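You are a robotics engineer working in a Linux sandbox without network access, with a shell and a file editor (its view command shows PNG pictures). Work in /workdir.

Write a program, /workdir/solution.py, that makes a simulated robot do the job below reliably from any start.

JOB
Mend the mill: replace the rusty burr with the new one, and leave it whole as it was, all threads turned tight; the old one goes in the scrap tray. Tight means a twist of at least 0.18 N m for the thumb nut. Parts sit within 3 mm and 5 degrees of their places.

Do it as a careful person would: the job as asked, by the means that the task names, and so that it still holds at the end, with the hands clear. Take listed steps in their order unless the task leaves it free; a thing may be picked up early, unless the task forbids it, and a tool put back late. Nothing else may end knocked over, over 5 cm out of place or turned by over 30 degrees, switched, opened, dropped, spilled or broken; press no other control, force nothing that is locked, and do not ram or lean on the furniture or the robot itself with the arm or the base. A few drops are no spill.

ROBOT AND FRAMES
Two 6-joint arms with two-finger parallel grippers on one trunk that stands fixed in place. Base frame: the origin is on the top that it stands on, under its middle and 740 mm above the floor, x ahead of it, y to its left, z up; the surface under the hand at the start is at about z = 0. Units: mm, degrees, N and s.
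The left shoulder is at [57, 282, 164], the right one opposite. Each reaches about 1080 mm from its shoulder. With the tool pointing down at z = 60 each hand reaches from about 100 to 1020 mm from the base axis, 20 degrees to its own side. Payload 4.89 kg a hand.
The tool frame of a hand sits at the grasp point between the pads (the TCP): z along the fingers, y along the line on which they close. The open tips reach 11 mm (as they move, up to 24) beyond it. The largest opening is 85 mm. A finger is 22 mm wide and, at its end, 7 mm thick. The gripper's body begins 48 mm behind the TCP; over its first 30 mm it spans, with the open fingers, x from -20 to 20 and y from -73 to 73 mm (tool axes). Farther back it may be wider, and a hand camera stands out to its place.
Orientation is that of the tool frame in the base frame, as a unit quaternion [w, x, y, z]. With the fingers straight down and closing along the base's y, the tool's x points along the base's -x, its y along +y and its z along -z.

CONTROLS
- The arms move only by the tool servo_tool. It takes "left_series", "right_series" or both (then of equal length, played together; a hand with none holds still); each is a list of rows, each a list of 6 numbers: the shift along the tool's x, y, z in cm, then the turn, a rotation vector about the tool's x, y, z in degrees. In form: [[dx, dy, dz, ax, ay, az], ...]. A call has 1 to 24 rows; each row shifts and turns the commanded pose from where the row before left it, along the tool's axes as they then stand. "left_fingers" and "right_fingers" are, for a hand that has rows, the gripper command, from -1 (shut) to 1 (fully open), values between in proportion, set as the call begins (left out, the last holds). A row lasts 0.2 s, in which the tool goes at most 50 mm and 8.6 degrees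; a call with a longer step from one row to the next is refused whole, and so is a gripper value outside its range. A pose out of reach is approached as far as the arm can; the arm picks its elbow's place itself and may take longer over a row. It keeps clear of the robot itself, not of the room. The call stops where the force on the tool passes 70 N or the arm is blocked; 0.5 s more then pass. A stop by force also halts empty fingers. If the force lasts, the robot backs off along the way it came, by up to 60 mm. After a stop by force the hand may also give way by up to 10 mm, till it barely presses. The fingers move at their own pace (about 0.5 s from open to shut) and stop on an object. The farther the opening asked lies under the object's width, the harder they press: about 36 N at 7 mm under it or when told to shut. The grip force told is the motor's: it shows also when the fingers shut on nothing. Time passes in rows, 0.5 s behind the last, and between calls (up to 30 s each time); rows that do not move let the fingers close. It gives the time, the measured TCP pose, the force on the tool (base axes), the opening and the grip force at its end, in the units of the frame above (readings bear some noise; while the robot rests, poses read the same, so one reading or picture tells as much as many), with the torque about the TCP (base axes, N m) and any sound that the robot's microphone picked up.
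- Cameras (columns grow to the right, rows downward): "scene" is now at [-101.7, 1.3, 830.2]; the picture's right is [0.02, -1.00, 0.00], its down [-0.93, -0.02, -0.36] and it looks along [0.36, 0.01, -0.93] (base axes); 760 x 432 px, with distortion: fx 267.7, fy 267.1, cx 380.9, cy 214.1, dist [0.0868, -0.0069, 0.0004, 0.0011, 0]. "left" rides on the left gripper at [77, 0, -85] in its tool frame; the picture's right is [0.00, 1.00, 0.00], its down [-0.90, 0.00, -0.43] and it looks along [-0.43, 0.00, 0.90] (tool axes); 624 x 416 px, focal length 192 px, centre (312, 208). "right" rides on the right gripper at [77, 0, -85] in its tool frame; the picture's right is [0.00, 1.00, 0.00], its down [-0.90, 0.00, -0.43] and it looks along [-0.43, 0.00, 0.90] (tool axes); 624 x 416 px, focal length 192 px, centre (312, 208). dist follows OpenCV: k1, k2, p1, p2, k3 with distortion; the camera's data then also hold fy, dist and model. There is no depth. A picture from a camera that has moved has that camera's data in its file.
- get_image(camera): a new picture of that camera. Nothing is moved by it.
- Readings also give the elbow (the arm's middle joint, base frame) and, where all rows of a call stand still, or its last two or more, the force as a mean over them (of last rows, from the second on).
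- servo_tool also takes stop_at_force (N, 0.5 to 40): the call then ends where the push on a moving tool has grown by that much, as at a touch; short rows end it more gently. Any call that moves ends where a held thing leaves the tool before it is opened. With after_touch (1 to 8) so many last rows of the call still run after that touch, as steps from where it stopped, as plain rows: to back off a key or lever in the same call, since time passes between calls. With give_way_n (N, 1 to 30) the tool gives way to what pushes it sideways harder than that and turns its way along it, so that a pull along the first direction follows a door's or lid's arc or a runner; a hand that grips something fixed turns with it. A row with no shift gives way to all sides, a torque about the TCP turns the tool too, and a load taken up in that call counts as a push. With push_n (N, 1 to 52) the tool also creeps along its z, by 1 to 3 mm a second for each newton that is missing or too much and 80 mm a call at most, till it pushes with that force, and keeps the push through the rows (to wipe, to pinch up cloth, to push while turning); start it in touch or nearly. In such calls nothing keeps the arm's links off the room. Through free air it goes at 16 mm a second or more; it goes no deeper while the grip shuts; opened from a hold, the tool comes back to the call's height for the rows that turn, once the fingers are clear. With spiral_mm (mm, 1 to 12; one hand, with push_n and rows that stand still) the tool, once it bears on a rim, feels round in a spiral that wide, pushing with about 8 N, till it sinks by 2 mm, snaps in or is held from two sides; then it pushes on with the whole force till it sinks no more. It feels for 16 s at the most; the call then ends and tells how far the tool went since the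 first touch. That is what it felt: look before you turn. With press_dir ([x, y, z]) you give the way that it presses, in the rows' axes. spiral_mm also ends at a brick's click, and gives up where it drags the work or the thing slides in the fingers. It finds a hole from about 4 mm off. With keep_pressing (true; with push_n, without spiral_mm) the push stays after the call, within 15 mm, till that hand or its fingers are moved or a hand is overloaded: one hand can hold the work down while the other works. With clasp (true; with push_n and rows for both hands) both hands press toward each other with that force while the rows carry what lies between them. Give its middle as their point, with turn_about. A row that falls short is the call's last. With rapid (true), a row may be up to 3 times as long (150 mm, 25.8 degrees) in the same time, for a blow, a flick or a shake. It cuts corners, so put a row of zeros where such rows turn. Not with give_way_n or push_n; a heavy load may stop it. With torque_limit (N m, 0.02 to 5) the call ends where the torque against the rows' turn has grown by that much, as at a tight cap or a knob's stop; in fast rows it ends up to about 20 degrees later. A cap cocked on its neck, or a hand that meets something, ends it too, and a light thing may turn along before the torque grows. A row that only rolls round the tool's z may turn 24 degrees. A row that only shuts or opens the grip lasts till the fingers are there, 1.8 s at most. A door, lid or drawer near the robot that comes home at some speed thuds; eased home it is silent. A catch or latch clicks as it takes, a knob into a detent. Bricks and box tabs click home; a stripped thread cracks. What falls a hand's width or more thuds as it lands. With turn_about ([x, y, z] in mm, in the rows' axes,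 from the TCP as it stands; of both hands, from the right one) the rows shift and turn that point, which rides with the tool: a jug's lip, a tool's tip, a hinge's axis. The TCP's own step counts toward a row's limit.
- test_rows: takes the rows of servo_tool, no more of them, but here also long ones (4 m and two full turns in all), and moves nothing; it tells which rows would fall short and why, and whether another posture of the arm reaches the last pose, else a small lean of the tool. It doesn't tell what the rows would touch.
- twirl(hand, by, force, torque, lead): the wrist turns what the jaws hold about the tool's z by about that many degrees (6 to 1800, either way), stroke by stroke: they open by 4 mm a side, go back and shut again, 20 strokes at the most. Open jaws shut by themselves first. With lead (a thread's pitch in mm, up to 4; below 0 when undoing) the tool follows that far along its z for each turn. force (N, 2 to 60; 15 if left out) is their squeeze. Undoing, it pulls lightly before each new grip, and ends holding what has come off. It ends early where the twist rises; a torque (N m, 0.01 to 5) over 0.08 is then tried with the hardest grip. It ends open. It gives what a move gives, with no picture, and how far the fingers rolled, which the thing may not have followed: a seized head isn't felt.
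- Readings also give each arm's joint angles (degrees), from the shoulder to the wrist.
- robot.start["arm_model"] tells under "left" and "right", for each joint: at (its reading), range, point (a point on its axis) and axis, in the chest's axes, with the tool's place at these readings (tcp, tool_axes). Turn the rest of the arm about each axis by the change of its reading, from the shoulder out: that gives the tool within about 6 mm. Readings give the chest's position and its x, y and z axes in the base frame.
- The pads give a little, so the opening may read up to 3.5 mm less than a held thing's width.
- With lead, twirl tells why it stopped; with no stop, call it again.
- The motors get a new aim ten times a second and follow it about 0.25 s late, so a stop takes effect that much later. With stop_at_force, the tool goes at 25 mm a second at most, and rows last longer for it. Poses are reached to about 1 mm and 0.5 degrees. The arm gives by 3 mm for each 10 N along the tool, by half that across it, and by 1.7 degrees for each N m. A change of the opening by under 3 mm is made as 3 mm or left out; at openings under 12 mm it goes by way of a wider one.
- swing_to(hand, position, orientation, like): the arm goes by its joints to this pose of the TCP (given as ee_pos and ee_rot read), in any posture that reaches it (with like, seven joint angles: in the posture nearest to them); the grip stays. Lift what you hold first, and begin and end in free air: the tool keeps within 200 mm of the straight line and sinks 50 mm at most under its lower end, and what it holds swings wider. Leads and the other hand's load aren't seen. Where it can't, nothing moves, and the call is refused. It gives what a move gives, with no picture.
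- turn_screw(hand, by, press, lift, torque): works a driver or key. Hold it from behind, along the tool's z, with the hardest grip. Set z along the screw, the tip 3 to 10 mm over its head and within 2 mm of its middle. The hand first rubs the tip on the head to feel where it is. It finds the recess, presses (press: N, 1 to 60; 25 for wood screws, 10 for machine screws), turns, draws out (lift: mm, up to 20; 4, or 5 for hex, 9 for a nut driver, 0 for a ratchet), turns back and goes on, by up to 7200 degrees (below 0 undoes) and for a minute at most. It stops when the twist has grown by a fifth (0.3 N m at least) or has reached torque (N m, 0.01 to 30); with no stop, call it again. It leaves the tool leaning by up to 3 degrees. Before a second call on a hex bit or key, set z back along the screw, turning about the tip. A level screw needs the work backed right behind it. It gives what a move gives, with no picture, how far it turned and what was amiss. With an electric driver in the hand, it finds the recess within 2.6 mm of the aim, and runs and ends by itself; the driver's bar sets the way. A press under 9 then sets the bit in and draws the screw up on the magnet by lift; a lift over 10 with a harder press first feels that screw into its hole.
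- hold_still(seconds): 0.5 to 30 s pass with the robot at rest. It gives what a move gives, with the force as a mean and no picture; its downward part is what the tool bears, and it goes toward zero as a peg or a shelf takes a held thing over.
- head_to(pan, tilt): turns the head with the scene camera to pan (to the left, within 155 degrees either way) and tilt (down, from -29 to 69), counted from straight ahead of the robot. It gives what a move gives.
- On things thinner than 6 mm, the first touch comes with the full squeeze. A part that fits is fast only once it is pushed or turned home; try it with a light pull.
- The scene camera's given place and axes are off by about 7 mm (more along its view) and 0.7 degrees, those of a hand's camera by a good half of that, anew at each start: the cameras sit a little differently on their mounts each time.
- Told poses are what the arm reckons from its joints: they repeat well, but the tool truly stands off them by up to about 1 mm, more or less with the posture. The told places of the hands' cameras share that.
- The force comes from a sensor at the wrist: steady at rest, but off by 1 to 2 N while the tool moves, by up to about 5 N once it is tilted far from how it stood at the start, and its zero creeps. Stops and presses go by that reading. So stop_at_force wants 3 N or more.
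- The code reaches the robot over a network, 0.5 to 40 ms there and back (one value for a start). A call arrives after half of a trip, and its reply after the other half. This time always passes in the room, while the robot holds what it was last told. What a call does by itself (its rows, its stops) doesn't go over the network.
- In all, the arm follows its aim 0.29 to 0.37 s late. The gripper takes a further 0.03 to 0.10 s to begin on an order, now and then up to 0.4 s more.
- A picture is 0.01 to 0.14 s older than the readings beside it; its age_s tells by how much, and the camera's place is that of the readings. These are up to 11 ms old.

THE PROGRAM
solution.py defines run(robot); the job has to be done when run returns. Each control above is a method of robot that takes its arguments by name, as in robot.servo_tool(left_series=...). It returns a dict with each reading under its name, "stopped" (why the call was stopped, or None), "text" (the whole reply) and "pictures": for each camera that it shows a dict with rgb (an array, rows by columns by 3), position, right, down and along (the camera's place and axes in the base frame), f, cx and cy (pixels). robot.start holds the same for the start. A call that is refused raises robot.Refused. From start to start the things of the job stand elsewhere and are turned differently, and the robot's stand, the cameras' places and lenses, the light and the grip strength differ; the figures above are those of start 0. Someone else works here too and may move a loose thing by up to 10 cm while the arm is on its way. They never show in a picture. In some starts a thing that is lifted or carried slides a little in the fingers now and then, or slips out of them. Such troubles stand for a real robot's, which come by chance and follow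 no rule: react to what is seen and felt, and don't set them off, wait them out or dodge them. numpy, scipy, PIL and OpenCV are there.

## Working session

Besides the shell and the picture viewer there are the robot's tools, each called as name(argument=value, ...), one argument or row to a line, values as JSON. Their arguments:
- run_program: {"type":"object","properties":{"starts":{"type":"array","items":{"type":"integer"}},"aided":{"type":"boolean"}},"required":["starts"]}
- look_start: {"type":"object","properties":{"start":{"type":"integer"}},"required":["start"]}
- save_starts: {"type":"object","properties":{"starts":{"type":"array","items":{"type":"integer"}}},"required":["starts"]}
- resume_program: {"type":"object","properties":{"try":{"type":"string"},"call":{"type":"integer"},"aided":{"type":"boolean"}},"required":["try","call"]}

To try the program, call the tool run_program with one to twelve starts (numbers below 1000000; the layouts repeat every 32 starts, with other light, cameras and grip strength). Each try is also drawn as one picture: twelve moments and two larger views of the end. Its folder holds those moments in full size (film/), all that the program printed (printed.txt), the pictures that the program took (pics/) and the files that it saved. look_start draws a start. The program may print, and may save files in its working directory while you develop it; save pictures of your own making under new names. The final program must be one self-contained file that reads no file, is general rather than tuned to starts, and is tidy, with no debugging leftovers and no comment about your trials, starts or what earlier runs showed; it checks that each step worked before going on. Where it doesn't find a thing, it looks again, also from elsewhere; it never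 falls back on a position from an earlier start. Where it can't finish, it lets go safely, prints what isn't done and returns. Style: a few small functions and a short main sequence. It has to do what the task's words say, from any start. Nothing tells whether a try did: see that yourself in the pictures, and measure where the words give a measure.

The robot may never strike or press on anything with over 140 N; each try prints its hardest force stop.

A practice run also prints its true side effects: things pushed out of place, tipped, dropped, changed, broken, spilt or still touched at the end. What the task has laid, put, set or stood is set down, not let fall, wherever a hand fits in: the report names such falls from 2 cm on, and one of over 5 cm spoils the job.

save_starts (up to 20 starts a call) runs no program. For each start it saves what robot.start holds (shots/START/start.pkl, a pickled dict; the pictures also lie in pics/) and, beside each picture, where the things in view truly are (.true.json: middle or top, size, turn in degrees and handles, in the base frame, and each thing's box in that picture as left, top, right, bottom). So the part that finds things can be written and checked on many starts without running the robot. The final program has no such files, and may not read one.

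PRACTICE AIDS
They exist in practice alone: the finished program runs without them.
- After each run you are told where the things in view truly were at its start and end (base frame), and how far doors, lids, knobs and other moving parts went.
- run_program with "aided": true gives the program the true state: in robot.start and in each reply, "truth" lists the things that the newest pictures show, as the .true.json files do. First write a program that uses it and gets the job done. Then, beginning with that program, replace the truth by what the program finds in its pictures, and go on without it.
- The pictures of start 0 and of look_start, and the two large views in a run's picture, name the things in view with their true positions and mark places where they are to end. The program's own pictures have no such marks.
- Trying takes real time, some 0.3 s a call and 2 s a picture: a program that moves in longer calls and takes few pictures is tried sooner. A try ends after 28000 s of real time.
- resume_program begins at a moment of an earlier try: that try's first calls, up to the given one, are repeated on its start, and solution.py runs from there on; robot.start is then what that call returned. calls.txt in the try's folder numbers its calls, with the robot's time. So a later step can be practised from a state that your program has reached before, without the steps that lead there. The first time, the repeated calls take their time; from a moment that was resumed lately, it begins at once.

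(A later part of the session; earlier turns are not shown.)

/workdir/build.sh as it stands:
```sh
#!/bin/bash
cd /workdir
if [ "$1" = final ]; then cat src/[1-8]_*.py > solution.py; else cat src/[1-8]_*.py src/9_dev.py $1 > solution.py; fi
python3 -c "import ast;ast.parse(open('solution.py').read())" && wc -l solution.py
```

```bash
cd /workdir; cat src/2_vision.py src/4_things.py
```

```text
# ---------------------------------------------------------------- pictures

# Expected errors of a pose (x, y, z and turns about them) when it is fitted to pictures.
FLAT = (5, 5, 0.02, 0.005, 0.005, 5)
FREE = (5, 5, 5, 5, 5, 5)
HELD = (0.2, 0.2, 3, 1, 1, 4)
DIRECTIONS = 12


def chroma(rgb):
    logs = np.log(cv2.GaussianBlur(rgb, (0, 0), 0.6) + 8)
    return np.dstack([logs[..., 0] - logs[..., 1], logs[..., 1] - logs[..., 2], logs.max(2)])


def salience(slope, level):
    """How surely a change of colour at this brightness is an edge, from 0 to 1."""
    return slope ** 2 / (slope ** 2 + (0.1 * (level + 60)) ** 2)


class Lens:
    """What is learnt about the hand camera: the error of its mount, and the table's colour in it."""

    def __init__(self, picture):
        colours = chroma(picture["rgb"].astype(np.float32))[20:220, 150:470].reshape(-1, 3)
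        lit = (colours[:, 2] > np.median(colours[:, 2])) & (colours[:, 0] < np.percentile(colours[:, 0], 60))
        self.table, self.correction = np.median(colours[lit], axis=0), np.eye(4)


class View:
    """A picture of the hand camera, with maps of its colours and edge directions."""

    def __init__(self, picture, lens, tool, opening):
        self.lens, self.tool, self.gripper = lens, tool, gripper_shape(opening)
        self.rgb = picture["rgb"].astype(np.float32)
        self.focus, self.centre = picture["f"], np.array([picture["cx"], picture["cy"]]) - 0.5
        self.size = np.array(self.rgb.shape[1::-1])
        axes = Rotation.from_matrix(np.array([picture["right"], picture["down"], picture["along"]]).T)
        self.told = frame(picture["position"], rotation=axes.as_matrix())
        colours = chroma(self.rgb) - lens.table
        inside = [np.minimum(colours - low, high - colours) * [12, 12, 4] + 0.5 for low, high in COLOURS.values()]
        self.colours = np.clip(np.min(inside, axis=3), 0, 1).astype(np.float16)
        self.glare = 0.7 * (self.rgb[..., :2].min(2) > 240).astype(np.float16)
        soft = cv2.GaussianBlur(self.rgb, (0, 0), 0.6)
        dx, dy = cv2.Sobel(soft, -1, 1, 0, scale=0.2), cv2.Sobel(soft, -1, 0, 1, scale=0.2)
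        slope = np.hypot(norm(dx, axis=2), norm(dy, axis=2))
        double = np.arctan2(2 * (dx * dy).sum(2), (dx * dx - dy * dy).sum(2))
        strength = salience(slope, norm(soft, axis=2)) * (slope >= 0.6 * cv2.dilate(slope, np.ones((3, 3))))
        maps = [strength * (0.5 + 0.5 * np.cos(double - 2 * np.pi * k / DIRECTIONS)) ** 6 for k in range(DIRECTIONS)]
        self.edges = np.array([cv2.GaussianBlur(cv2.dilate(m, np.ones((2, 2))), (0, 0), 0.8) for m in maps], np.float16)

    def camera(self):
        return self.told @ self.lens.correction

    def project(self, points):
        local = apply(inv(self.camera()).astype(points.dtype), points)
        return local[..., :2] * (self.focus / np.maximum(local[..., 2:], 1.0)) + self.centre.astype(points.dtype)

    def sample(self, maps, layer, points):
        pixels = (self.project(points) + 0.5).astype(np.int32)
        column, row = np.clip(pixels[..., 0], 0, self.size[0] - 1), np.clip(pixels[..., 1], 0, self.size[1] - 1)
        return maps.ravel().take((layer * self.size[1] + row) * self.size[0] + column).astype(np.float32)

    def colour(self, name, points):
        return self.sample(self.colours, list(COLOURS).index(name), points)

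    def clear(self, points, others=()):
        """Which points lie in the picture, hidden neither by the gripper nor by other things."""
        pixels, eye = self.project(points), self.camera()[:3, 3]
        clear = ((pixels > 3) & (pixels < self.size - 4)).all(1)
        nearer = points + 2 * unit(eye - points)
        for shape, pose in [(self.gripper, self.tool), *others]:
            back = inv(pose)
            clear[clear] = ~shape.hides(apply(back, eye), apply(back, nearer[clear]), 0.7)
        return clear

    def ground(self, points):
        """Where the lines of sight through points meet the table."""
        eye = self.camera()[:3, 3]
        return eye + (points - eye) * eye[2] / np.maximum(eye[2] - points[:, 2:], 1)

    def outline(self, shape, pose, others=(), most=1000):
        """The edge samples that should show: their numbers, places, pixels and normals in the picture."""
        index = shape.seen_edges(apply(inv(pose), self.camera()[:3, 3]))
        index = index[::len(index) // most + 1]
        index = index[self.clear(apply(pose, shape.points[index]), others)]
        points = apply(pose, shape.points[index])
        pixels = self.project(points)
        along = self.project(points + shape.tangents[index] @ pose[:3, :3].T) - pixels
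        return index, points, pixels, unit(along)[:, ::-1] * [1, -1]

    def edge_offsets(self, pixels, normals, reach):
        """How far along each normal the nearest clear edge lies, and how clear it is."""
        steps = np.arange(-reach - 1.5, reach + 1.6, 0.5)
        profile = 0
        for shift in (-0.8, 0, 0.8):
            at = (pixels + shift * normals[:, ::-1] * [1, -1])[:, None] + steps[:, None] * normals[:, None]
            profile = profile + cv2.remap(self.rgb, at.astype(np.float32), None, cv2.INTER_CUBIC) / 3
        slope = norm(profile[:, 3:] - profile[:, :-3], axis=2)
        level = norm(profile[:, 3:] + profile[:, :-3], axis=2)[:, 1:-1] / 2
        before, peak, after = slope[:, :-2], slope[:, 1:-1], slope[:, 2:]
        place = steps[2:-3] + 0.25 + np.clip(0.25 * (after - before) / np.maximum(2 * peak - before - after, 1e-6), -1, 1)
        strength = np.where((peak >= before) & (peak > after), salience(peak, level), 0)
        best = np.arange(len(pixels)), (strength * np.exp(-0.5 * (place / reach) ** 2)).argmax(1)
        return place[best], strength[best]

    def equations(self, shape, pose, others, reach):
        """Weighted edge offsets, and how they depend on a step of the thing and on one of the camera."""
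        index, points, pixels, normals = self.outline(shape, pose, others)
        if not len(index):
            return np.zeros((0, 13))
        offsets, strength = self.edge_offsets(pixels, normals, reach)
        rates = np.stack([((self.project(points + step) - pixels) * normals).sum(1) / 0.01 for step in np.eye(3) * 0.01], 1)
        camera = self.camera()
        turning = [np.radians(np.cross(points - origin[:3, 3], rates)) for origin in (pose, camera)]
        rows = np.c_[rates, turning[0], -rates @ camera[:3, :3], -turning[1] @ camera[:3, :3], offsets]
        return rows * (np.sqrt(strength) / (1 + (offsets / (0.35 * reach)) ** 2))[:, None]


def fit(shape, pose, views, others=(), errors=FLAT, reaches=(3, 3, 2, 2, 1.5, 1.5, 1.5)):
    """Refines a pose so that the shape's edges lie on those of the pictures."""
    prior, stiffness = pose, 1 / np.square(errors)
    for reach in reaches:
        rows = np.vstack([view.equations(shape, pose, others, reach) for view in views])
        rates = rows[:, :6]
        wanted = rates.T @ rows[:, 12] + stiffness * offset(pose, prior)
        pose = nudged(pose, np.linalg.solve(rates.T @ rates + np.diag(stiffness), wanted))
    return pose


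def match(shape, pose, views, others=()):
    """How well edges and colours bear out a pose, from 0 to 1."""
    edges, colours = [np.zeros(4)], [np.zeros(1)]
    for view in views:
        index, _, pixels, normals = view.outline(shape, pose, others)
        if len(index):
            offsets, strength = view.edge_offsets(pixels, normals, 1.5)
            edges.append(strength * np.exp(-0.5 * (offsets / 0.6) ** 2))
            index = index[shape.colour[index] >= 0]
            inner = apply(pose, shape.inner[index])
            colours.append(np.maximum(view.sample(view.colours, shape.colour[index], inner), view.sample(view.glare, 0, inner)))
    return np.concatenate(edges).mean() * min(1.0, 0.3 + np.concatenate(colours).mean())


def sweep(shape, poses, views, others, reach, step, rises=0):
    """Shifts each pose over a grid, and gives the best shift of each, the likeliest first. Coarse grids go by colour alone."""
    line = np.arange(-(reach // step), reach // step + 1) * step
    shifts = np.stack(np.meshgrid(line, line, rises), -1).reshape(-1, 1, 3).astype(np.float32)
    found = []
    for pose in poses:
        edges, colours = [np.zeros((len(shifts), 4))], [np.zeros((len(shifts), 1))]
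        for view in views:
            index, points, _, normals = view.outline(shape, pose, others, 90)
            if step <= 3:
                direction = np.round(np.arctan2(normals[:, 1], normals[:, 0]) / np.pi * DIRECTIONS).astype(int) % DIRECTIONS
                edges.append(view.sample(view.edges, direction, points.astype(np.float32) + shifts))
            index = index[shape.colour[index] >= 0][::3 if step <= 3 else 1]
            inner = apply(pose, shape.inner[index]).astype(np.float32)
            colours.append(view.sample(view.colours, shape.colour[index], inner + shifts))
        scores = np.hstack(colours).mean(1)
        if step <= 3:
            scores = np.hstack(edges).mean(1) * np.minimum(1, 0.3 + scores)
        scores *= shape.lowest(pose) + shifts[:, 0, 2] > -step - 1
        found.append((scores.max(), frame(shifts[scores.argmax(), 0]) @ pose))
    return [pose for _, pose in sorted(found, key=lambda item: -item[0])]


def best_fit(shape, poses, views, others=(), errors=FLAT):
    fitted = [fit(shape, pose, views, others, errors) for pose in poses]
    return max(((match(shape, pose, views, others), pose) for pose in fitted), key=lambda item: item[0])


def calibrate(lens, shapes, views, poses):
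    """Finds the error of the camera's mount from views of one assembly, each with its apparent pose."""
    lateral = np.vstack([np.c_[np.eye(2), -view.camera()[:2, :3] @ inv(view.told)[:3, :3] @ view.tool[:3, :2]] for view in views])
    solution = np.linalg.lstsq(lateral, np.concatenate([pose[:2, 3] for pose in poses]), rcond=None)[0]
    lens.correction = frame(inv(views[0].told)[:3, :3] @ views[0].tool[:3, :2] @ solution[2:])
    yaw = heading(poses[0]) + np.median([offset(poses[0], pose)[5] for pose in poses])
    pose = frame((*solution[:2], 0), yaw)
    stiffness = 1 / np.square([*FLAT, 4, 4, 4, 0.4, 0.4, 0.4])
    for reach in np.geomspace(6, 1.5, 36):
        placed = [(shape, pose @ seat) for shape, seat in shapes]
        rows = np.vstack([view.equations(*placed[i], placed[:i] + placed[i + 1:], reach) for view in views for i in (0, 1)])
        rates = rows[:, :12]
        wanted = rates.T @ rows[:, 12] - stiffness * np.r_[np.zeros(6), offset(np.eye(4), lens.correction)]
        step = np.linalg.solve(rates.T @ rates + np.diag(stiffness), wanted)
        pose, lens.correction = nudged(pose, step[:6] * [1, 1, 0, 0, 0, 1]), nudged(lens.correction, step[6:])
    return pose


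# ---------------------------------------------------------------- things and space

class Thing:
    """Something on the table. Its colour gathers round its waist, and it looks the same after a turn by period."""

    def __init__(self, name, shape, colour, waist, size, period):
        self.name, self.shape, self.colour, self.period = name, shape, colour, period
        self.waist, self.size = np.array(waist, float), size
        self.pose, self.mounted = None, False


class Part(Thing):
    """A loose part of the mill.

    seat: its pose on the mill; entry: how far above that it begins to engage; force: the push that seats it.
    grip: the tool's pose in its frame, the opening to approach with, and its width in the fingers.
    yaws: the turns of the hand against it with which it can be fitted; flips: those with which it can be tipped over.
    """

    def __init__(self, looks, seat, entry, force, grip, yaws, flips):
        super().__init__(*looks)
        self.seat, self.entry, self.force, self.yaws, self.flips = seat, entry, force, yaws, flips
        self.grip, self.opening, self.width = grip
        self.held, self.parked = None, False


def new_burr(name, colour):
    """A burr is gripped at a slant, so that the gripper's body passes the shaft and the fingers reach deep."""
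    looks, grip = (name, burr_shape(colour), colour, (0, 0, 11), 40, 90), downward((10.9, 0, 32.4), 180) @ turn(y=-20)
    return Part(looks, frame((0, 0, 78)), 12, 6, (grip, 64, 46.1), range(0, 360, 90), range(0, 360, 90))


def new_nut(x):
    looks, grip = ("thumb nut", NUT, "brass", (0, 0, 13), 22, 0), downward((0, 0, 29), 180)
    return Part(looks, frame((x, 0, 104)), 9, 5, (grip, 42, 25.6), range(0, 360, 30), range(0, 360, 15))


def new_hopper():
    looks, grip = ("hopper", HOPPER, "red", (0, 0, 32), 50, 180), downward((0, 0, 38.3), 180)
    return Part(looks, frame((0, 0, 100)), 22, 6, (grip, 78, 60.1), (0, 180, 25, -25, 155, 205), (90, 270))


def new_crank():
    looks, grip = ("crank", CRANK, "wood", (75.2, 0, 23), 24, 360), downward((0, 0, 25.6), 180)
    return Part(looks, frame((0, 0, 147.4)), 19, 12, (grip, 42, 23.2), (0, 25, -25, 50, -50), (90, 270))


CELL, TALLEST = 8, 275
GRID = np.mgrid[0:560:CELL, -440:520:CELL, CELL / 2:290:CELL].transpose(1, 2, 3, 0)


class Space:
    """How far it is to the things that have no model.

    All counts as filled until a picture shows it empty, but tall things, like standing cards, lean away from the robot.
    """

    def __init__(self):
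        self.empty, self.field = np.zeros(GRID.shape[:3], bool), None

    def carve(self, views, known):
        for shape, pose in known:
            self.empty[~self.empty] = shape.distance(apply(inv(pose), GRID[~self.empty])) < CELL
        for view in views:
            points = GRID[~self.empty]
            explained = (view.colour("table", points) > 0.5) | ~view.clear(view.ground(points), known)
            self.empty[~self.empty] = explained & view.clear(points, known) & (points[:, 2] < view.camera()[2, 3])
        filled = np.logical_and.accumulate(~self.empty, axis=2)
        footprint = ndimage.binary_opening(filled[..., 0], np.ones((2, 2)))
        depth = CELL * ndimage.maximum_filter1d(footprint.cumsum(0), 9, axis=1)
        filled &= GRID[..., 2] < (footprint * (15 + 2.9 * depth))[..., None]
        outside, inside = ndimage.distance_transform_edt(~filled), ndimage.distance_transform_edt(filled)
        self.field = CELL * np.where(filled, 0.5 - inside, outside - 0.5)

    def distance(self, points):
        cells = np.moveaxis((points - GRID[0, 0, 0]) / CELL, -1, 0)
        return np.maximum(ndimage.map_coordinates(self.field, cells, order=1, mode="nearest"), points[..., 2] - TALLEST)


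def colour_peaks(thing, views, others, weight, space=None):
    """The places of the grid at which the pictures agree best on the thing's colour, the likeliest first.

    Given the space, a colour counts for less where something else lies behind that may have it.
    """
    points, total, count = GRID[weight > 0], 0, 0.5
    for view in views:
        seen, ground = view.clear(points, others), view.ground(points)
        trust = np.where(view.clear(ground, others) & (space.distance(ground) > 0), 1, 0.35) if space else 1
        total, count = total + seen * trust * view.colour(thing.colour, points), count + seen
    share = np.zeros(weight.shape)
    share[weight > 0] = (total / count) ** 2
    share = weight * ndimage.gaussian_filter(share, thing.size / CELL / 3, mode="constant")
    peaks = (share == ndimage.maximum_filter(share, 2 * thing.size // CELL + 1)) & (share > 0.02 * share.max())
    return list(GRID[peaks][np.argsort(-share[peaks])])


def fit_standing(thing, place, views, others):
    """The best pose of a thing that stands upright with its foot near a place."""
    poses = [frame(place, yaw) for yaw in range(0, thing.period, 6)]
    return best_fit(thing.shape, sweep(thing.shape, poses, views, others, 36, 3)[:4], views, others)


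def fit_near(thing, expected, views, others, reach):
    """The best pose of a thing that may have been shifted and turned a little on its support."""
    step = 1 + reach // 16
    turned = [spun(expected, angle) for angle in (range(-9 * step, 10 * step, 3) if thing.period else [0])]
    return best_fit(thing.shape, [expected] + sweep(thing.shape, turned, views, others, reach, step)[:2], views, others)


def on_table(part, pose):
    return lifted(pose, -part.shape.lowest(pose))


def overflow(part, pose, views):
    """How much of a part's colour shows just outside its outline."""
    beyond, shares = 1.5 * part.shape.points - 0.5 * part.shape.inner, []
    for view in views:
        eye = apply(inv(pose), view.camera()[:3, 3])
        shares.append(view.colour(part.colour, apply(pose, beyond[~part.shape.hides(eye, 2 * beyond - eye, 1)])))
    return np.concatenate(shares).mean()


def unburied(part, pose, others):
    """From 1 down to 0, as more of a part would lie inside the table or other things, or in the place of its twin."""
    if any(shape is part.shape and shape.distance(apply(inv(place) @ pose, part.waist[None])) < 9 for shape, place in others):
        return 0
    points = apply(pose, part.shape.points[::3])
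    inside = [shape.distance(apply(inv(place), points)) < -7 for shape, place in others]
    return (1 - np.any(inside + [points[:, 2] < -3.5], axis=0).mean()) ** 3


def fit_lying(part, place, views, others, pitch):
    """The best pose of a part that lies any way up near a place, with its x axis sloping by about the pitch."""
    shape, starts = part.shape, []
    for side, slope in product(range(0, 360 if part.period == 360 else 181, 30), {pitch, -pitch}):
        yaws = range(0, 360 if side % 180 or pitch else max(part.period, 1), 10 if part.period else 15)
        poses = [frame(place, yaw) @ turn(y=slope) @ turn(x=side) @ frame(-part.waist) for yaw in yaws]
        rough = sweep(shape, poses, views, others, 1.1 * part.size, part.size / 12 + 2, range(-28, 37, 4))[:6 if pitch else None]
        if not pitch:
            rough += sweep(shape, [on_table(part, pose) for pose in poses], views, others, 1.1 * part.size, 2)[:6]
        starts += sweep(shape, rough, views, others, 6, 1.5, (-6, -4, -2, 0, 2, 4))[:2 if pitch else 3]

    def merit(pose):
        return match(shape, pose, views, others) * (1 - overflow(part, pose, views)) * unburied(part, pose, others)

    starts += [fit(shape, start, views, others, FREE, np.geomspace(shape.radius / 2, 3, 11)) for start in starts]
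    steps = np.vstack([np.zeros(6), np.eye(6), -np.eye(6)]) * [2, 2, 3, 6, 6, 4]
    for scale in (2, 1, 1, 0):
        pose = max((fit(shape, start, views, others, FREE) for start in starts), key=merit)
        starts = [nudged(pose @ frame(part.waist), scale * step) @ frame(-part.waist) for step in steps]
    level = [frame(apply(pose, shape.middle), heading(pose)) @ turn(y=flip) @ frame(-shape.middle) for flip in (0, 180)]
    starts = level if abs(tilt(pose) - 90) > 82 else [pose]
    score, pose = best_fit(shape, [on_table(part, start) if shape.lowest(start) < 3 else start for start in starts], views, others)
    return score * unburied(part, pose, others), pose
```

```bash
cd /workdir; cat src/5_bench.py; ./build.sh final; cp solution.py final_069.py; rm -rf src_069; cp -r src src_069; python3 -m pyflakes solution.py 2>/dev/null; grep -n "open(\|pickle\|truth\|imwrite\|\.save" solution.py
```

```text
# ---------------------------------------------------------------- seeing and moving about

SURE = 0.3
STATIONS = [downward((240, 60, 340), 0), downward((330, -170, 300), 0), downward((220, 200, 300), 180),
            downward((240, -100, 340), 120), downward((200, 160, 340), 60)]


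class Bench:
    """The right hand, and all that is known of the things on the table."""

    def __init__(self, robot):
        self.robot, self.hand = robot, Hand(robot, "right")
        self.lens, self.space, self.missed = None, Space(), []
        self.tray_place = None  # where the tray stood before any part fell
        self.hopper_place = None  # where the hopper will be set down
        self.mill = Thing("mill", BODY, "iron", (0, 0, 60), 90, 180)
        self.shaft = Thing("shaft", SHAFT, "steel", (0, 0, 156), 10, 60)
        self.tray = Thing("scrap tray", TRAY, "blue", (0, 0, 12), 80, 180)
        self.block = Thing("block", BLOCK, "wood", (0, 0, 20), 60, 180)
        self.crank, self.hopper, self.nuts = new_crank(), new_hopper(), [new_nut(66), new_nut(-66)]
        self.rusty, self.new = new_burr("rusty burr", "rust"), new_burr("new burr", "steel")
        self.things = [self.mill, self.shaft, self.tray, self.block, self.crank, self.hopper, *self.nuts, self.rusty, self.new]

    def others(self, *skipped):
        known = [thing for thing in self.things if thing.pose is not None and thing not in skipped]
        return [(FIXTURES, np.eye(4))] + [(thing.shape, thing.pose) for thing in known]

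    def look(self):
        picture = self.robot.get_image(camera="right")["pictures"]["right"]
        self.lens, self.hand.aim = self.lens or Lens(picture), self.hand.pose()
        if self.hand.load:
            self.hand.load.pose = self.hand.pose() @ self.hand.load.held
        return View(picture, self.lens, self.hand.pose(), float(self.hand.read("width")))

    def crowding(self, balls, margin, skipped, wariness):
        """For each set of balls, a cost for coming nearer than the margin to things, and a steeper one for meeting them.

        The wariness weighs the closest pass by space that was not seen empty, where a light card would give way unfelt.
        """
        centres, radii = balls[..., :3], balls[..., 3]
        gaps = np.min([shape.distance(apply(inv(pose), centres)) for shape, pose in self.others(skipped)], axis=0)
        sure, unsure = radii - gaps, radii - self.space.distance(centres)
        terms = (1, sure + margin), (10, sure - 0.5), (0.3, unsure + margin), (radii / 20, unsure - 6), (20, radii - centres[..., 2])
        cost = sum(weight * np.maximum(depth, 0) for weight, depth in terms).sum(-1)
        return cost + wariness * np.maximum(unsure.max(-1) + 22, 0) ** 2

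    def clear_level(self, stops, lowest, opening=None):
        """The best height for the hand and its load to pass through these stops, and what it costs."""
        tools, options = np.vstack([between(*leg, 12) for leg in zip(stops, stops[1:])]), []
        opening = max(self.hand.read("width"), opening or 0)
        for level in lowest + np.arange(0, max(300 - lowest, 1), 10):
            balls = hand_balls(np.array([at_height(tool, level) for tool in tools]), opening, self.hand.load)
            low = np.maximum(14 + balls[..., 3] - balls[..., 2], 0).sum()
            cost = self.crowding(balls, 14, self.hand.load, 0.2).sum() + low
            options.append((cost + 0.2 * level, level))
            if cost < 1:
                break
        return min(options)

    def travel(self, goal, opening=None):
        """Goes up, across and down to a pose, and tells whether the hand got there."""
        hand = self.hand
        for lowest in (0, 240):
            start, lowest = hand.aim, max(lowest, hand.aim[2, 3], goal[2, 3])
            ways = {farthest: self.clear_level(crossing(start, goal, 0, farthest), lowest, opening) for farthest in (np.inf, 250)}
            farthest = min(ways, key=lambda farthest: ways[farthest][0] + 15 * (farthest < np.inf))
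            stops = crossing(start, goal, ways[farthest][1], farthest)
            if all(hand.is_at(stop) or hand.arrive(stop, opening if i > 1 else None) for i, stop in enumerate(stops)):
                return hand.arrive(goal, opening, 25)
        return False

    def look_around(self, place, height):
        """Takes pictures of a place from three sides, and follows the things near it that were pushed aside."""
        centre, views = np.clip(place[:2], (125, -330), (410, 420)), []
        for base, room in ((ARM_BASE, 300), (IDLE_BASE, 180)):
            centre = base + unit(centre - base) * max(norm(centre - base), room)
        for yaw in (-50, 65, 180) if heading(self.hand.aim) < 65 else (180, 65, -50):
            stations = [downward((x, centre[1], 0), yaw) for x in np.arange(centre[0], min(centre[0] - 1, 240), -25)]
            levels = np.array([self.clear_level([station, station], height) for station in stations])
            best = np.argmin(levels[:, 0] + 6 * np.arange(len(stations)))
            self.travel(at_height(stations[best], levels[best, 1]))
            views.append(self.look())
        for thing in self.things:
            standing = thing.pose is not None and not thing.mounted and thing is not self.hand.load
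            near = standing and norm(thing.pose[:2, 3] - centre) < 100 + thing.shape.radius
            if near and not self.track(thing, views, 36) and thing is self.tray:
                self.search(thing, views)
        return views

    def note(self, thing, pose):
        """Takes a new pose of a thing. What is mounted on the mill goes with it."""
        if thing is self.mill:
            for rider in self.things:
                if rider.mounted:
                    rider.pose = pose @ inv(thing.pose) @ rider.pose
        thing.pose = pose

    def track(self, thing, views, reach=10):
        """Measures a thing near where it is expected, and tells whether it is there."""
        score, pose = fit_near(thing, thing.pose, views, self.others(thing), reach)
        if score > SURE:
            self.note(thing, pose)
        return score > SURE

    def check_upright(self, part, views):
        """Turns the pose of a loose nut or burr over, if it was taken to be upright and the pictures show it upside down."""
        if part.period <= 90 and not part.mounted and tilt(part.pose) < 5:
            others, middle = self.others(part), part.shape.middle
            score, pose = fit_near(part, part.pose @ frame(middle) @ turn(y=180) @ frame(-middle), views, others, 10)
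            if score > match(part.shape, part.pose, views, others) + 0.03:
                part.pose = pose

    def find_stack(self, stack, views):
        """Finds things that stand squarely on each other at known heights, by the colour of the first."""
        (first, height), others = stack[0], self.others()
        layer = GRID[..., 2] // CELL == (height + first.waist[2]) // CELL
        for extra in [None, *STATIONS[2:]]:
            if extra is not None:
                self.hand.move(at_height(self.hand.aim, 340))
                self.hand.move(extra)
                views = [*views[:2], self.look()]
            best = 0, []
            for place in colour_peaks(first, views, others, layer)[:4]:
                pose = fit_standing(first, (*place[:2], height), views, others)[1]
                placed = [(thing.shape, at_height(pose, z)) for thing, z in stack]
                fits = [best_fit(shape, [start], views, others + placed[:i] + placed[i + 1:])
                        for i, (shape, start) in enumerate(placed)]
                best = max(best, (np.mean([score for score, _ in fits]), fits), key=lambda item: item[0])
            if best[0] > 0.24:
                for (thing, _), (_, pose) in zip(stack, best[1]):
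                    thing.pose = pose
                return
        raise Failure(f"the {stack[-1][0].name} was not found")

    def search(self, thing, views):
        """Searches pictures for the mill or the tray, all round the place where it stood, and tells whether it was found."""
        others = self.others(thing, *(rider for rider in self.things if rider.mounted))
        places = thing.pose[:3, 3] + np.mgrid[-72:73:72, -72:73:72, 0:1].reshape(3, -1).T
        rough = max((fit_standing(thing, place, views, others) for place in places), key=lambda item: item[0])[1]
        score, pose = fit_near(thing, rough, views, others, 15)
        if score > 0.26:
            self.note(thing, nearest_alike(pose, thing.pose, thing.period))
        return score > 0.26

    def find_moved(self, thing):
        if not any(self.search(thing, self.look_around(thing.pose[:3, 3], height)) for height in (220, 300)):
            raise Failure(f"the {thing.name} was not found")

    def likelihood(self, part, place):
        """For each cell of the grid, how likely a part that was lost at a place has come to rest there."""
        gap = np.min([GRID[..., 2]] + [shape.distance(apply(inv(pose), GRID)) for shape, pose in self.others(part)[1:]], axis=0)
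        possible = (gap > 2) & (gap < 50) & (self.space.distance(GRID) > -16)
        return possible * (0.1 + 1 / (1 + (norm(GRID[..., :2] - place[:2], axis=-1) / 70) ** 2))

    def sightings(self, part, last):
        """Goes to the likely places of a lost part one by one, and gives the best fit at each."""
        tried = []
        for station in [last, *STATIONS[:3]]:
            views = self.look_around(station[:3, 3], 220)
            others, weight = self.others(), self.likelihood(part, apply(last, part.waist))
            places = colour_peaks(part, views, others, weight, self.space)[:3]
            if best_fit(part.shape, [last], views, others, FREE)[0] > SURE:
                places.insert(0, apply(last, part.waist))
            for place in places:
                if all(norm(place - other) > 12 for other in tried):
                    tried.append(place)
                    close, others = self.look_around(place, place[2] + 80), self.others()
                    near = colour_peaks(part, close, others, weight * (norm(GRID - place, axis=-1) < 30), self.space)
                    for pitch in (0, 25, 50, 75) if part.period > 90 else (0,):
                        score, pose = fit_lying(part, [*near, place][0], close, others, pitch)
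                        yield score, pose
                        if score < 0.14 and pitch == 0:
                            break

    def find_loose(self, part):
        """Looks for a part that fell or was moved, first round the place where it was last known."""
        last, best, found = part.pose, SURE, None
        part.pose, part.mounted = None, False
        self.tray_place = self.tray.pose if self.tray_place is None else self.tray_place
        self.travel(at_height(self.hand.aim, max(self.hand.aim[2, 3], 200)))
        self.hand.grip(85)
        for score, pose in self.sightings(part, last):
            if score > best and (score > 0.5 or self.space.distance(apply(pose, part.waist[None])) > -14):
                best, found = score, pose
            if best > 0.38:
                break
        if found is None:
            raise Failure(f"the {part.name} was not found")
        part.pose = nearest_alike(found, last, part.period)
        part.parked = part.parked and norm((found - last)[:3] @ (*part.waist, 1)) < 15


def nearest_alike(pose, wanted, period):
    """Of the poses in which a thing looks the same, the one that is turned least from the wanted."""
    alike = [pose @ turn(z=angle) for angle in range(0, 360, period or 5)]
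    return max(alike, key=lambda other: (other[:3, :3] * wanted[:3, :3]).sum())
1535 solution.py
```

run_program(
  starts=[226,227,228,229,230,231,232,233,234,235,236,237],
  aided=false,
)

```text
start 226: the program ran to its end; ended at 833 s after 483 calls; force stops 0; side effects: none; picture: runs/069_start226/film.png
truly, at the start (base frame, mm): mill body middle [237.0, 72.0, 58.0], turned -81.0 degrees; new burr middle [257.0, -125.0, 31.0], turned -105.0 degrees; cone shaft middle [237.0, 72.0, 113.0], turned -81.0 degrees; red hopper middle [237.0, 72.0, 121.0], turned -81.0 degrees; mill crank middle [243.0, 33.0, 164.0], turned -81.0 degrees; thumb nut middle [227.0, 137.0, 114.0], turned -81.0 degrees; thumb nut middle [247.0, 7.0, 114.0], turned -81.0 degrees; rusty burr middle [237.0, 72.0, 89.0], turned -81.0 degrees; scrap tray top [219.0, 310.0, 4.0], turned -87.0 degrees; leaflet middle [477.0, 166.0, 133.0], turned -103.0 degrees; grey drying tray middle [600.0, -230.0, 589.0], turned 0.0 degrees; scrap tray middle [219.0, 310.0, 14.0], turned -87.0 degrees
truly, at the end (base frame, mm): mill body middle [236.0, 72.0, 58.0], turned -81.0 degrees; new burr middle [236.0, 72.0, 89.0], turned -171.0 degrees; cone shaft middle [236.0, 72.0, 113.0], turned -81.0 degrees; red hopper middle [236.0, 72.0, 121.0], turned -82.0 degrees; mill crank middle [242.0, 34.0, 164.0], turned -81.0 degrees; thumb nut middle [226.0, 137.0, 114.0], turned 10.0 degrees; thumb nut middle [246.0, 6.0, 114.0], turned 128.0 degrees; rusty burr middle [213.0, 310.0, 15.0], turned 3.0 degrees; scrap tray top [219.0, 310.0, 4.0], turned -87.0 degrees; leaflet middle [477.0, 166.0, 133.0], turned -103.0 degrees; maple block middle [257.0, -125.0, 10.0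], turned -105.0 degrees; scrap tray middle [219.0, 310.0, 14.0], turned -87.0 degrees
Trying again: the thumb nut slipped out of the fingers.
The mill is mended.

start 227: the program ran to its end; ended at 800 s after 440 calls; force stops 0; side effects: none; picture: runs/069_start227/film.png
truly, at the start (base frame, mm): mill body middle [210.0, 70.0, 58.0], turned -139.0 degrees; new burr middle [255.0, -170.0, 31.0], turned -67.0 degrees; cone shaft middle [210.0, 70.0, 113.0], turned -139.0 degrees; red hopper middle [210.0, 70.0, 121.0], turned -139.0 degrees; mill crank middle [180.0, 45.0, 164.0], turned -139.0 degrees; thumb nut middle [260.0, 113.0, 114.0], turned -139.0 degrees; thumb nut middle [160.0, 27.0, 114.0], turned -139.0 degrees; rusty burr middle [210.0, 70.0, 89.0], turned -139.0 degrees; scrap tray top [265.0, 308.0, 4.0], turned -72.0 degrees; grey drying tray middle [600.0, -230.0, 589.0], turned 0.0 degrees; leaflet middle [524.0, 202.0, 133.0], turned -74.0 degrees; scrap tray middle [265.0, 308.0, 14.0], turned -72.0 degrees; maple block middle [255.0, -170.0, 10.0], turned -67.0 degrees; lunch box lid middle [600.0, -315.0, 598.0], turned 0.0 degrees
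truly, at the end (base frame, mm): mill body middle [210.0, 69.0, 58.0], turned -139.0 degrees; new burr middle [210.0, 70.0, 89.0], turned -139.0 degrees; cone shaft middle [210.0, 70.0, 113.0], turned -138.0 degrees; red hopper middle [210.0, 70.0, 121.0], turned -139.0 degrees; mill crank middle [181.0, 44.0, 164.0], turned -138.0 degrees; thumb nut middle [260.0, 112.0, 114.0], turned -138.0 degrees; thumb nut middle [160.0, 27.0, 114.0], turned -112.0 degrees; rusty burr middle [257.0, 306.0, 15.0], turned -165.0 degrees; scrap tray top [265.0, 308.0, 4.0], turned -72.0 degrees; maple block middle [255.0, -170.0, 10.0], turned -67.0 degrees; scrap tray middle [265.0, 308.0, 14.0], turned -72.0 degrees; leaflet middle [524.0, 202.0, 133.0], turned -74.0 degrees
The mill is mended.

start 228: the program ran to its end; ended at 743 s after 429 calls; force stops 0; side effects: none; picture: runs/069_start228/film.png
truly, at the start (base frame, mm): mill body middle [210.0, 41.0, 58.0], turned -76.0 degrees; new burr middle [232.0, -178.0, 31.0], turned -113.0 degrees; cone shaft middle [210.0, 40.0, 113.0], turned -76.0 degrees; red hopper middle [210.0, 41.0, 121.0], turned -76.0 degrees; mill crank middle [219.0, 3.0, 164.0], turned -76.0 degrees; thumb nut middle [194.0, 105.0, 114.0], turned -76.0 degrees; thumb nut middle [226.0, -23.0, 114.0], turned -76.0 degrees; rusty burr middle [210.0, 41.0, 89.0], turned -76.0 degrees; scrap tray top [259.0, 241.0, 4.0], turned 178.0 degrees; leaflet middle [468.0, 158.0, 133.0], turned -83.0 degrees; maple block middle [232.0, -178.0, 10.0], turned -113.0 degrees; scrap tray middle [259.0, 241.0, 14.0], turned 178.0 degrees
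truly, at the end (base frame, mm): mill body middle [209.0, 40.0, 58.0], turned -76.0 degrees; new burr middle [209.0, 40.0, 89.0], turned -165.0 degrees; cone shaft middle [209.0, 40.0, 113.0], turned -75.0 degrees; red hopper middle [209.0, 40.0, 121.0], turned -76.0 degrees; mill crank middle [219.0, 2.0, 163.0], turned -75.0 degrees; thumb nut middle [193.0, 104.0, 114.0], turned 14.0 degrees; thumb nut middle [225.0, -24.0, 114.0], turned -3.0 degrees; rusty burr middle [259.0, 250.0, 15.0], turned -93.0 degrees; scrap tray top [259.0, 243.0, 4.0], turned 178.0 degrees; leaflet middle [468.0, 158.0, 133.0], turned -83.0 degrees; scrap tray middle [259.0, 243.0, 14.0], turned 178.0 degrees; maple block middle [232.0, -178.0, 10.0], turned -112.0 degrees
The mill is mended.

start 229: the program ran to its end; ended at 691 s after 407 calls; force stops 0; side effects: none; picture: runs/069_start229/film.png
truly, at the start (base frame, mm): mill body middle [189.0, 51.0, 58.0], turned -114.0 degrees; new burr middle [215.0, -133.0, 31.0], turned -89.0 degrees; cone shaft middle [189.0, 51.0, 113.0], turned -114.0 degrees; red hopper middle [189.0, 51.0, 121.0], turned -114.0 degrees; mill crank middle [173.0, 15.0, 164.0], turned -114.0 degrees; thumb nut middle [215.0, 111.0, 114.0], turned -114.0 degrees; thumb nut middle [162.0, -9.0, 114.0], turned -114.0 degrees; rusty burr middle [189.0, 51.0, 89.0], turned -114.0 degrees; scrap tray top [214.0, 286.0, 4.0], turned -64.0 degrees; leaflet middle [482.0, 79.0, 133.0], turned -108.0 degrees; scrap tray middle [214.0, 286.0, 14.0], turned -64.0 degrees; maple block middle [215.0, -133.0, 10.0], turned -89.0 degrees
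truly, at the end (base frame, mm): mill body middle [188.0, 52.0, 58.0], turned -114.0 degrees; new burr middle [188.0, 52.0, 89.0], turned 156.0 degrees; cone shaft middle [188.0, 51.0, 113.0], turned -114.0 degrees; red hopper middle [188.0, 51.0, 121.0], turned -114.0 degrees; mill crank middle [172.0, 16.0, 164.0], turned -114.0 degrees; thumb nut middle [215.0, 112.0, 114.0], turned -133.0 degrees; thumb nut middle [161.0, -9.0, 114.0], turned -58.0 degrees; rusty burr middle [204.0, 284.0, 15.0], turned 28.0 degrees; scrap tray top [214.0, 286.0, 4.0], turned -64.0 degrees; maple block middle [215.0, -133.0, 10.0], turned -89.0 degrees; leaflet middle [482.0, 79.0, 133.0], turned -108.0 degrees; scrap tray middle [214.0, 286.0, 14.0], turned -64.0 degrees
The mill is mended.

start 230: the program ran to its end; ended at 938 s after 507 calls; force stops 0; side effects: none; picture: runs/069_start230/film.png
truly, at the start (base frame, mm): mill body middle [202.0, 131.0, 58.0], turned -90.0 degrees; new burr middle [193.0, -76.0, 31.0], turned -92.0 degrees; cone shaft middle [202.0, 131.0, 113.0], turned -90.0 degrees; red hopper middle [202.0, 131.0, 121.0], turned -90.0 degrees; mill crank middle [202.0, 92.0, 164.0], turned -90.0 degrees; thumb nut middle [202.0, 197.0, 114.0], turned -90.0 degrees; thumb nut middle [202.0, 65.0, 114.0], turned -90.0 degrees; rusty burr middle [202.0, 131.0, 89.0], turned -90.0 degrees; scrap tray top [256.0, 336.0, 4.0], turned 85.0 degrees; grey drying tray middle [600.0, -130.0, 589.0], turned 0.0 degrees; leaflet middle [444.0, 200.0, 133.0], turned -89.0 degrees
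truly, at the end (base frame, mm): mill body middle [202.0, 131.0, 58.0], turned -90.0 degrees; new burr middle [202.0, 130.0, 89.0], turned 0.0 degrees; cone shaft middle [202.0, 131.0, 113.0], turned -90.0 degrees; red hopper middle [202.0, 131.0, 121.0], turned -90.0 degrees; mill crank middle [202.0, 92.0, 164.0], turned -90.0 degrees; thumb nut middle [202.0, 197.0, 114.0], turned -48.0 degrees; thumb nut middle [202.0, 65.0, 114.0], turned -22.0 degrees; rusty burr middle [249.0, 336.0, 15.0], turned -5.0 degrees; scrap tray top [256.0, 336.0, 4.0], turned 85.0 degrees; leaflet middle [444.0, 200.0, 133.0], turned -89.0 degrees; maple block middle [193.0, -76.0, 10.0], turned -92.0 degrees; scrap tray middle [256.0, 336.0, 14.0], turned 85.0 degrees
Trying again: the new burr did not go home.
The mill is mended.

start 231: the program ran to its end; ended at 721 s after 413 calls; force stops 0; side effects: none; picture: runs/069_start231/film.png
truly, at the start (base frame, mm): mill body middle [152.0, 44.0, 58.0], turned -104.0 degrees; new burr middle [276.0, -167.0, 31.0], turned -85.0 degrees; cone shaft middle [152.0, 44.0, 113.0], turned -103.0 degrees; red hopper middle [152.0, 44.0, 121.0], turned -104.0 degrees; mill crank middle [143.0, 6.0, 164.0], turned -104.0 degrees; thumb nut middle [167.0, 108.0, 114.0], turned -104.0 degrees; thumb nut middle [137.0, -20.0, 114.0], turned -104.0 degrees; rusty burr middle [152.0, 44.0, 89.0], turned -104.0 degrees; scrap tray top [228.0, 319.0, 4.0], turned -58.0 degrees; leaflet middle [469.0, 111.0, 133.0], turned -97.0 degrees; scrap tray middle [228.0, 319.0, 14.0], turned -58.0 degrees
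truly, at the end (base frame, mm): mill body middle [152.0, 45.0, 58.0], turned -104.0 degrees; new burr middle [151.0, 44.0, 89.0], turned -104.0 degrees; cone shaft middle [152.0, 44.0, 113.0], turned -104.0 degrees; red hopper middle [152.0, 44.0, 121.0], turned -104.0 degrees; mill crank middle [143.0, 6.0, 164.0], turned -104.0 degrees; thumb nut middle [167.0, 109.0, 114.0], turned -42.0 degrees; thumb nut middle [136.0, -20.0, 114.0], turned -120.0 degrees; rusty burr middle [239.0, 327.0, 15.0], turned -148.0 degrees; scrap tray top [229.0, 319.0, 4.0], turned -58.0 degrees; maple block middle [276.0, -167.0, 10.0], turned -85.0 degrees; leaflet middle [469.0, 111.0, 133.0], turned -97.0 degrees; scrap tray middle [229.0, 319.0, 14.0], turned -58.0 degrees
The mill is mended.

start 232: the program ran to its end; ended at 723 s after 413 calls; force stops 0; side effects: none; picture: runs/069_start232/film.png
truly, at the start (base frame, mm): mill body middle [272.0, 157.0, 58.0], turned -91.0 degrees; new burr middle [202.0, -129.0, 31.0], turned -103.0 degrees; cone shaft middle [272.0, 157.0, 113.0], turned -91.0 degrees; red hopper middle [272.0, 157.0, 121.0], turned -91.0 degrees; mill crank middle [272.0, 118.0, 164.0], turned -91.0 degrees; thumb nut middle [274.0, 223.0, 114.0], turned -91.0 degrees; thumb nut middle [271.0, 91.0, 114.0], turned -91.0 degrees; rusty burr middle [272.0, 157.0, 89.0], turned -91.0 degrees; scrap tray top [274.0, 372.0, 4.0], turned -69.0 degrees; leaflet middle [491.0, 116.0, 133.0], turned -96.0 degrees; scrap tray middle [274.0, 372.0, 14.0], turned -69.0 degrees
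truly, at the end (base frame, mm): mill body middle [272.0, 157.0, 58.0], turned -91.0 degrees; new burr middle [272.0, 157.0, 89.0], turned 178.0 degrees; cone shaft middle [272.0, 157.0, 113.0], turned -91.0 degrees; red hopper middle [272.0, 157.0, 121.0], turned -92.0 degrees; mill crank middle [272.0, 118.0, 164.0], turned -91.0 degrees; thumb nut middle [274.0, 223.0, 114.0], turned -11.0 degrees; thumb nut middle [271.0, 91.0, 114.0], turned -21.0 degrees; rusty burr middle [265.0, 370.0, 15.0], turned 20.0 degrees; scrap tray top [273.0, 371.0, 4.0], turned -69.0 degrees; leaflet middle [491.0, 116.0, 133.0], turned -96.0 degrees; scrap tray middle [273.0, 371.0, 14.0], turned -69.0 degrees; maple block middle [202.0, -129.0, 10.0], turned -103.0 degrees
The mill is mended.

start 233: the program ran to its end; ended at 706 s after 408 calls; force stops 0; side effects: none; picture: runs/069_start233/film.png
truly, at the start (base frame, mm): mill body middle [182.0, 84.0, 58.0], turned -116.0 degrees; new burr middle [231.0, -142.0, 31.0], turned -100.0 degrees; cone shaft middle [182.0, 84.0, 113.0], turned -116.0 degrees; red hopper middle [182.0, 84.0, 121.0], turned -116.0 degrees; mill crank middle [165.0, 49.0, 164.0], turned -116.0 degrees; thumb nut middle [211.0, 144.0, 114.0], turned -116.0 degrees; thumb nut middle [153.0, 25.0, 114.0], turned -116.0 degrees; rusty burr middle [182.0, 84.0, 89.0], turned -116.0 degrees; scrap tray top [207.0, 295.0, 4.0], turned -112.0 degrees; leaflet middle [446.0, 75.0, 133.0], turned -96.0 degrees; scrap tray middle [207.0, 295.0, 14.0], turned -112.0 degrees
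truly, at the end (base frame, mm): mill body middle [182.0, 84.0, 58.0], turned -116.0 degrees; new burr middle [182.0, 84.0, 89.0], turned -26.0 degrees; cone shaft middle [181.0, 84.0, 113.0], turned -116.0 degrees; red hopper middle [182.0, 84.0, 121.0], turned -116.0 degrees; mill crank middle [164.0, 49.0, 164.0], turned -116.0 degrees; thumb nut middle [211.0, 143.0, 114.0], turned 121.0 degrees; thumb nut middle [152.0, 25.0, 114.0], turned -150.0 degrees; rusty burr middle [199.0, 297.0, 15.0], turned -22.0 degrees; scrap tray top [206.0, 295.0, 4.0], turned -112.0 degrees; leaflet middle [446.0, 75.0, 133.0], turned -96.0 degrees; scrap tray middle [206.0, 295.0, 14.0], turned -112.0 degrees; maple block middle [231.0, -142.0, 10.0], turned -100.0 degrees
The mill is mended.

start 234: the program ran to its end; ended at 811 s after 480 calls; force stops 0; side effects: none; picture: runs/069_start234/film.png
truly, at the start (base frame, mm): mill body middle [184.0, 81.0, 58.0], turned -78.0 degrees; new burr middle [225.0, -129.0, 31.0], turned -115.0 degrees; cone shaft middle [184.0, 80.0, 113.0], turned -78.0 degrees; red hopper middle [184.0, 81.0, 121.0], turned -78.0 degrees; mill crank middle [192.0, 42.0, 164.0], turned -78.0 degrees; thumb nut middle [170.0, 145.0, 114.0], turned -78.0 degrees; thumb nut middle [198.0, 16.0, 114.0], turned -78.0 degrees; rusty burr middle [184.0, 81.0, 89.0], turned -78.0 degrees; scrap tray top [232.0, 285.0, 4.0], turned -83.0 degrees; leaflet middle [435.0, -21.0, 133.0], turned -98.0 degrees; scrap tray middle [232.0, 285.0, 14.0], turned -83.0 degrees
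truly, at the end (base frame, mm): mill body middle [184.0, 80.0, 58.0], turned -78.0 degrees; new burr middle [184.0, 80.0, 89.0], turned 12.0 degrees; cone shaft middle [184.0, 80.0, 113.0], turned -77.0 degrees; red hopper middle [184.0, 80.0, 121.0], turned -78.0 degrees; mill crank middle [193.0, 42.0, 164.0], turned -77.0 degrees; thumb nut middle [170.0, 145.0, 114.0], turned 13.0 degrees; thumb nut middle [198.0, 16.0, 114.0], turned 138.0 degrees; rusty burr middle [222.0, 285.0, 15.0], turned 6.0 degrees; scrap tray top [232.0, 285.0, 4.0], turned -83.0 degrees; leaflet middle [435.0, -21.0, 133.0], turned -98.0 degrees; scrap tray middle [232.0, 285.0, 14.0], turned -83.0 degrees; maple block middle [225.0, -129.0, 10.0], turned -115.0 degrees
Trying again: the thumb nut slipped out of the fingers.
The mill is mended.

start 235: the program ran to its end; ended at 853 s after 474 calls; force stops 0; side effects: none; picture: runs/069_start235/film.png
truly, at the start (base frame, mm): mill body middle [170.0, 30.0, 58.0], turned -108.0 degrees; new burr middle [141.0, -170.0, 31.0], turned -110.0 degrees; cone shaft middle [170.0, 30.0, 113.0], turned -108.0 degrees; red hopper middle [170.0, 30.0, 121.0], turned -108.0 degrees; mill crank middle [158.0, -7.0, 164.0], turned -108.0 degrees; thumb nut middle [191.0, 93.0, 114.0], turned -108.0 degrees; thumb nut middle [149.0, -33.0, 114.0], turned -108.0 degrees; rusty burr middle [170.0, 30.0, 89.0], turned -108.0 degrees; scrap tray top [169.0, 251.0, 4.0], turned -89.0 degrees; press lever middle [375.0, -541.0, 19.0], turned -90.0 degrees; hinge pin middle [232.0, -437.0, 21.0], turned -90.0 degrees; pin rest middle [235.0, -465.0, 11.0], turned -90.0 degrees; leaflet middle [440.0, 85.0, 133.0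], turned -79.0 degrees; hinge pin middle [232.0, -493.0, 21.0], turned -90.0 degrees; grey drying tray middle [550.0, -280.0, 589.0], turned 0.0 degrees; maple block middle [141.0, -170.0, 10.0], turned -110.0 degrees
truly, at the end (base frame, mm): mill body middle [170.0, 30.0, 58.0], turned -108.0 degrees; new burr middle [170.0, 30.0, 89.0], turned 161.0 degrees; cone shaft middle [169.0, 30.0, 113.0], turned -107.0 degrees; red hopper middle [169.0, 30.0, 121.0], turned -108.0 degrees; mill crank middle [158.0, -7.0, 163.0], turned -107.0 degrees; thumb nut middle [190.0, 93.0, 114.0], turned 100.0 degrees; thumb nut middle [149.0, -33.0, 114.0], turned 10.0 degrees; rusty burr middle [158.0, 252.0, 15.0], turned 1.0 degrees; scrap tray top [168.0, 251.0, 4.0], turned -89.0 degrees; leaflet middle [440.0, 85.0, 133.0], turned -79.0 degrees; maple block middle [141.0, -170.0, 10.0], turned -110.0 degrees; scrap tray middle [168.0, 251.0, 14.0], turned -89.0 degrees
The mill is mended.

start 236: the program ran to its end; ended at 688 s after 409 calls; force stops 0; side effects: none; picture: runs/069_start236/film.png
truly, at the start (base frame, mm): mill body middle [268.0, 43.0, 58.0], turned -81.0 degrees; new burr middle [285.0, -165.0, 31.0], turned -93.0 degrees; cone shaft middle [268.0, 43.0, 113.0], turned -81.0 degrees; red hopper middle [268.0, 43.0, 121.0], turned -81.0 degrees; mill crank middle [274.0, 4.0, 164.0], turned -81.0 degrees; thumb nut middle [258.0, 108.0, 114.0], turned -81.0 degrees; thumb nut middle [278.0, -22.0, 114.0], turned -81.0 degrees; rusty burr middle [268.0, 43.0, 89.0], turned -81.0 degrees; scrap tray top [251.0, 299.0, 4.0], turned -108.0 degrees; leaflet middle [503.0, 160.0, 133.0], turned -104.0 degrees;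 maple block middle [285.0, -165.0, 10.0], turned -93.0 degrees; scrap tray middle [251.0, 299.0, 14.0], turned -108.0 degrees
truly, at the end (base frame, mm): mill body middle [267.0, 42.0, 58.0], turned -80.0 degrees; new burr middle [267.0, 42.0, 89.0], turned -81.0 degrees; cone shaft middle [267.0, 42.0, 113.0], turned -80.0 degrees; red hopper middle [267.0, 42.0, 121.0], turned -80.0 degrees; mill crank middle [273.0, 4.0, 164.0], turned -80.0 degrees; thumb nut middle [256.0, 107.0, 114.0], turned -23.0 degrees; thumb nut middle [278.0, -23.0, 114.0], turned 8.0 degrees; rusty burr middle [242.0, 304.0, 15.0], turned -19.0 degrees; scrap tray top [251.0, 299.0, 4.0], turned -108.0 degrees; leaflet middle [503.0, 160.0, 133.0], turned -104.0 degrees; maple block middle [285.0, -165.0, 10.0], turned -93.0 degrees; scrap tray middle [251.0, 299.0, 14.0], turned -108.0 degrees
The mill is mended.

start 237: the program ran to its end; ended at 803 s after 447 calls; force stops 0; side effects: none; picture: runs/069_start237/film.png
truly, at the start (base frame, mm): mill body middle [170.0, 39.0, 58.0], turned -73.0 degrees; new burr middle [208.0, -198.0, 31.0], turned -74.0 degrees; cone shaft middle [171.0, 39.0, 113.0], turned -73.0 degrees; red hopper middle [170.0, 39.0, 121.0], turned -73.0 degrees; mill crank middle [182.0, 2.0, 164.0], turned -73.0 degrees; thumb nut middle [151.0, 102.0, 114.0], turned -73.0 degrees; thumb nut middle [190.0, -24.0, 114.0], turned -73.0 degrees; rusty burr middle [170.0, 39.0, 89.0], turned -73.0 degrees; scrap tray top [189.0, 244.0, 4.0], turned -71.0 degrees; press lever middle [375.0, -541.0, 19.0], turned -90.0 degrees; maple block middle [208.0, -198.0, 10.0], turned -74.0 degrees; hinge pin middle [232.0, -437.0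, 21.0], turned -90.0 degrees; pin rest middle [235.0, -465.0, 11.0], turned -90.0 degrees; leaflet middle [445.0, 142.0, 133.0], turned -72.0 degrees; scrap tray middle [189.0, 244.0, 14.0], turned -71.0 degrees
truly, at the end (base frame, mm): mill body middle [170.0, 38.0, 58.0], turned -72.0 degrees; new burr middle [170.0, 38.0, 89.0], turned 106.0 degrees; cone shaft middle [170.0, 38.0, 113.0], turned -72.0 degrees; red hopper middle [169.0, 38.0, 121.0], turned -72.0 degrees; mill crank middle [181.0, 1.0, 163.0], turned -72.0 degrees; thumb nut middle [150.0, 101.0, 114.0], turned -138.0 degrees; thumb nut middle [190.0, -25.0, 114.0], turned -71.0 degrees; rusty burr middle [182.0, 241.0, 15.0], turned 20.0 degrees; scrap tray top [189.0, 244.0, 4.0], turned -71.0 degrees; scrap tray middle [189.0, 244.0, 14.0], turned -71.0 degrees; leaflet middle [445.0, 142.0, 133.0], turned -72.0 degrees; maple block middle [208.0, -198.0, 10.0], turned -74.0 degrees
Trying again: the crank slipped out of the fingers.
The mill is mended.
```

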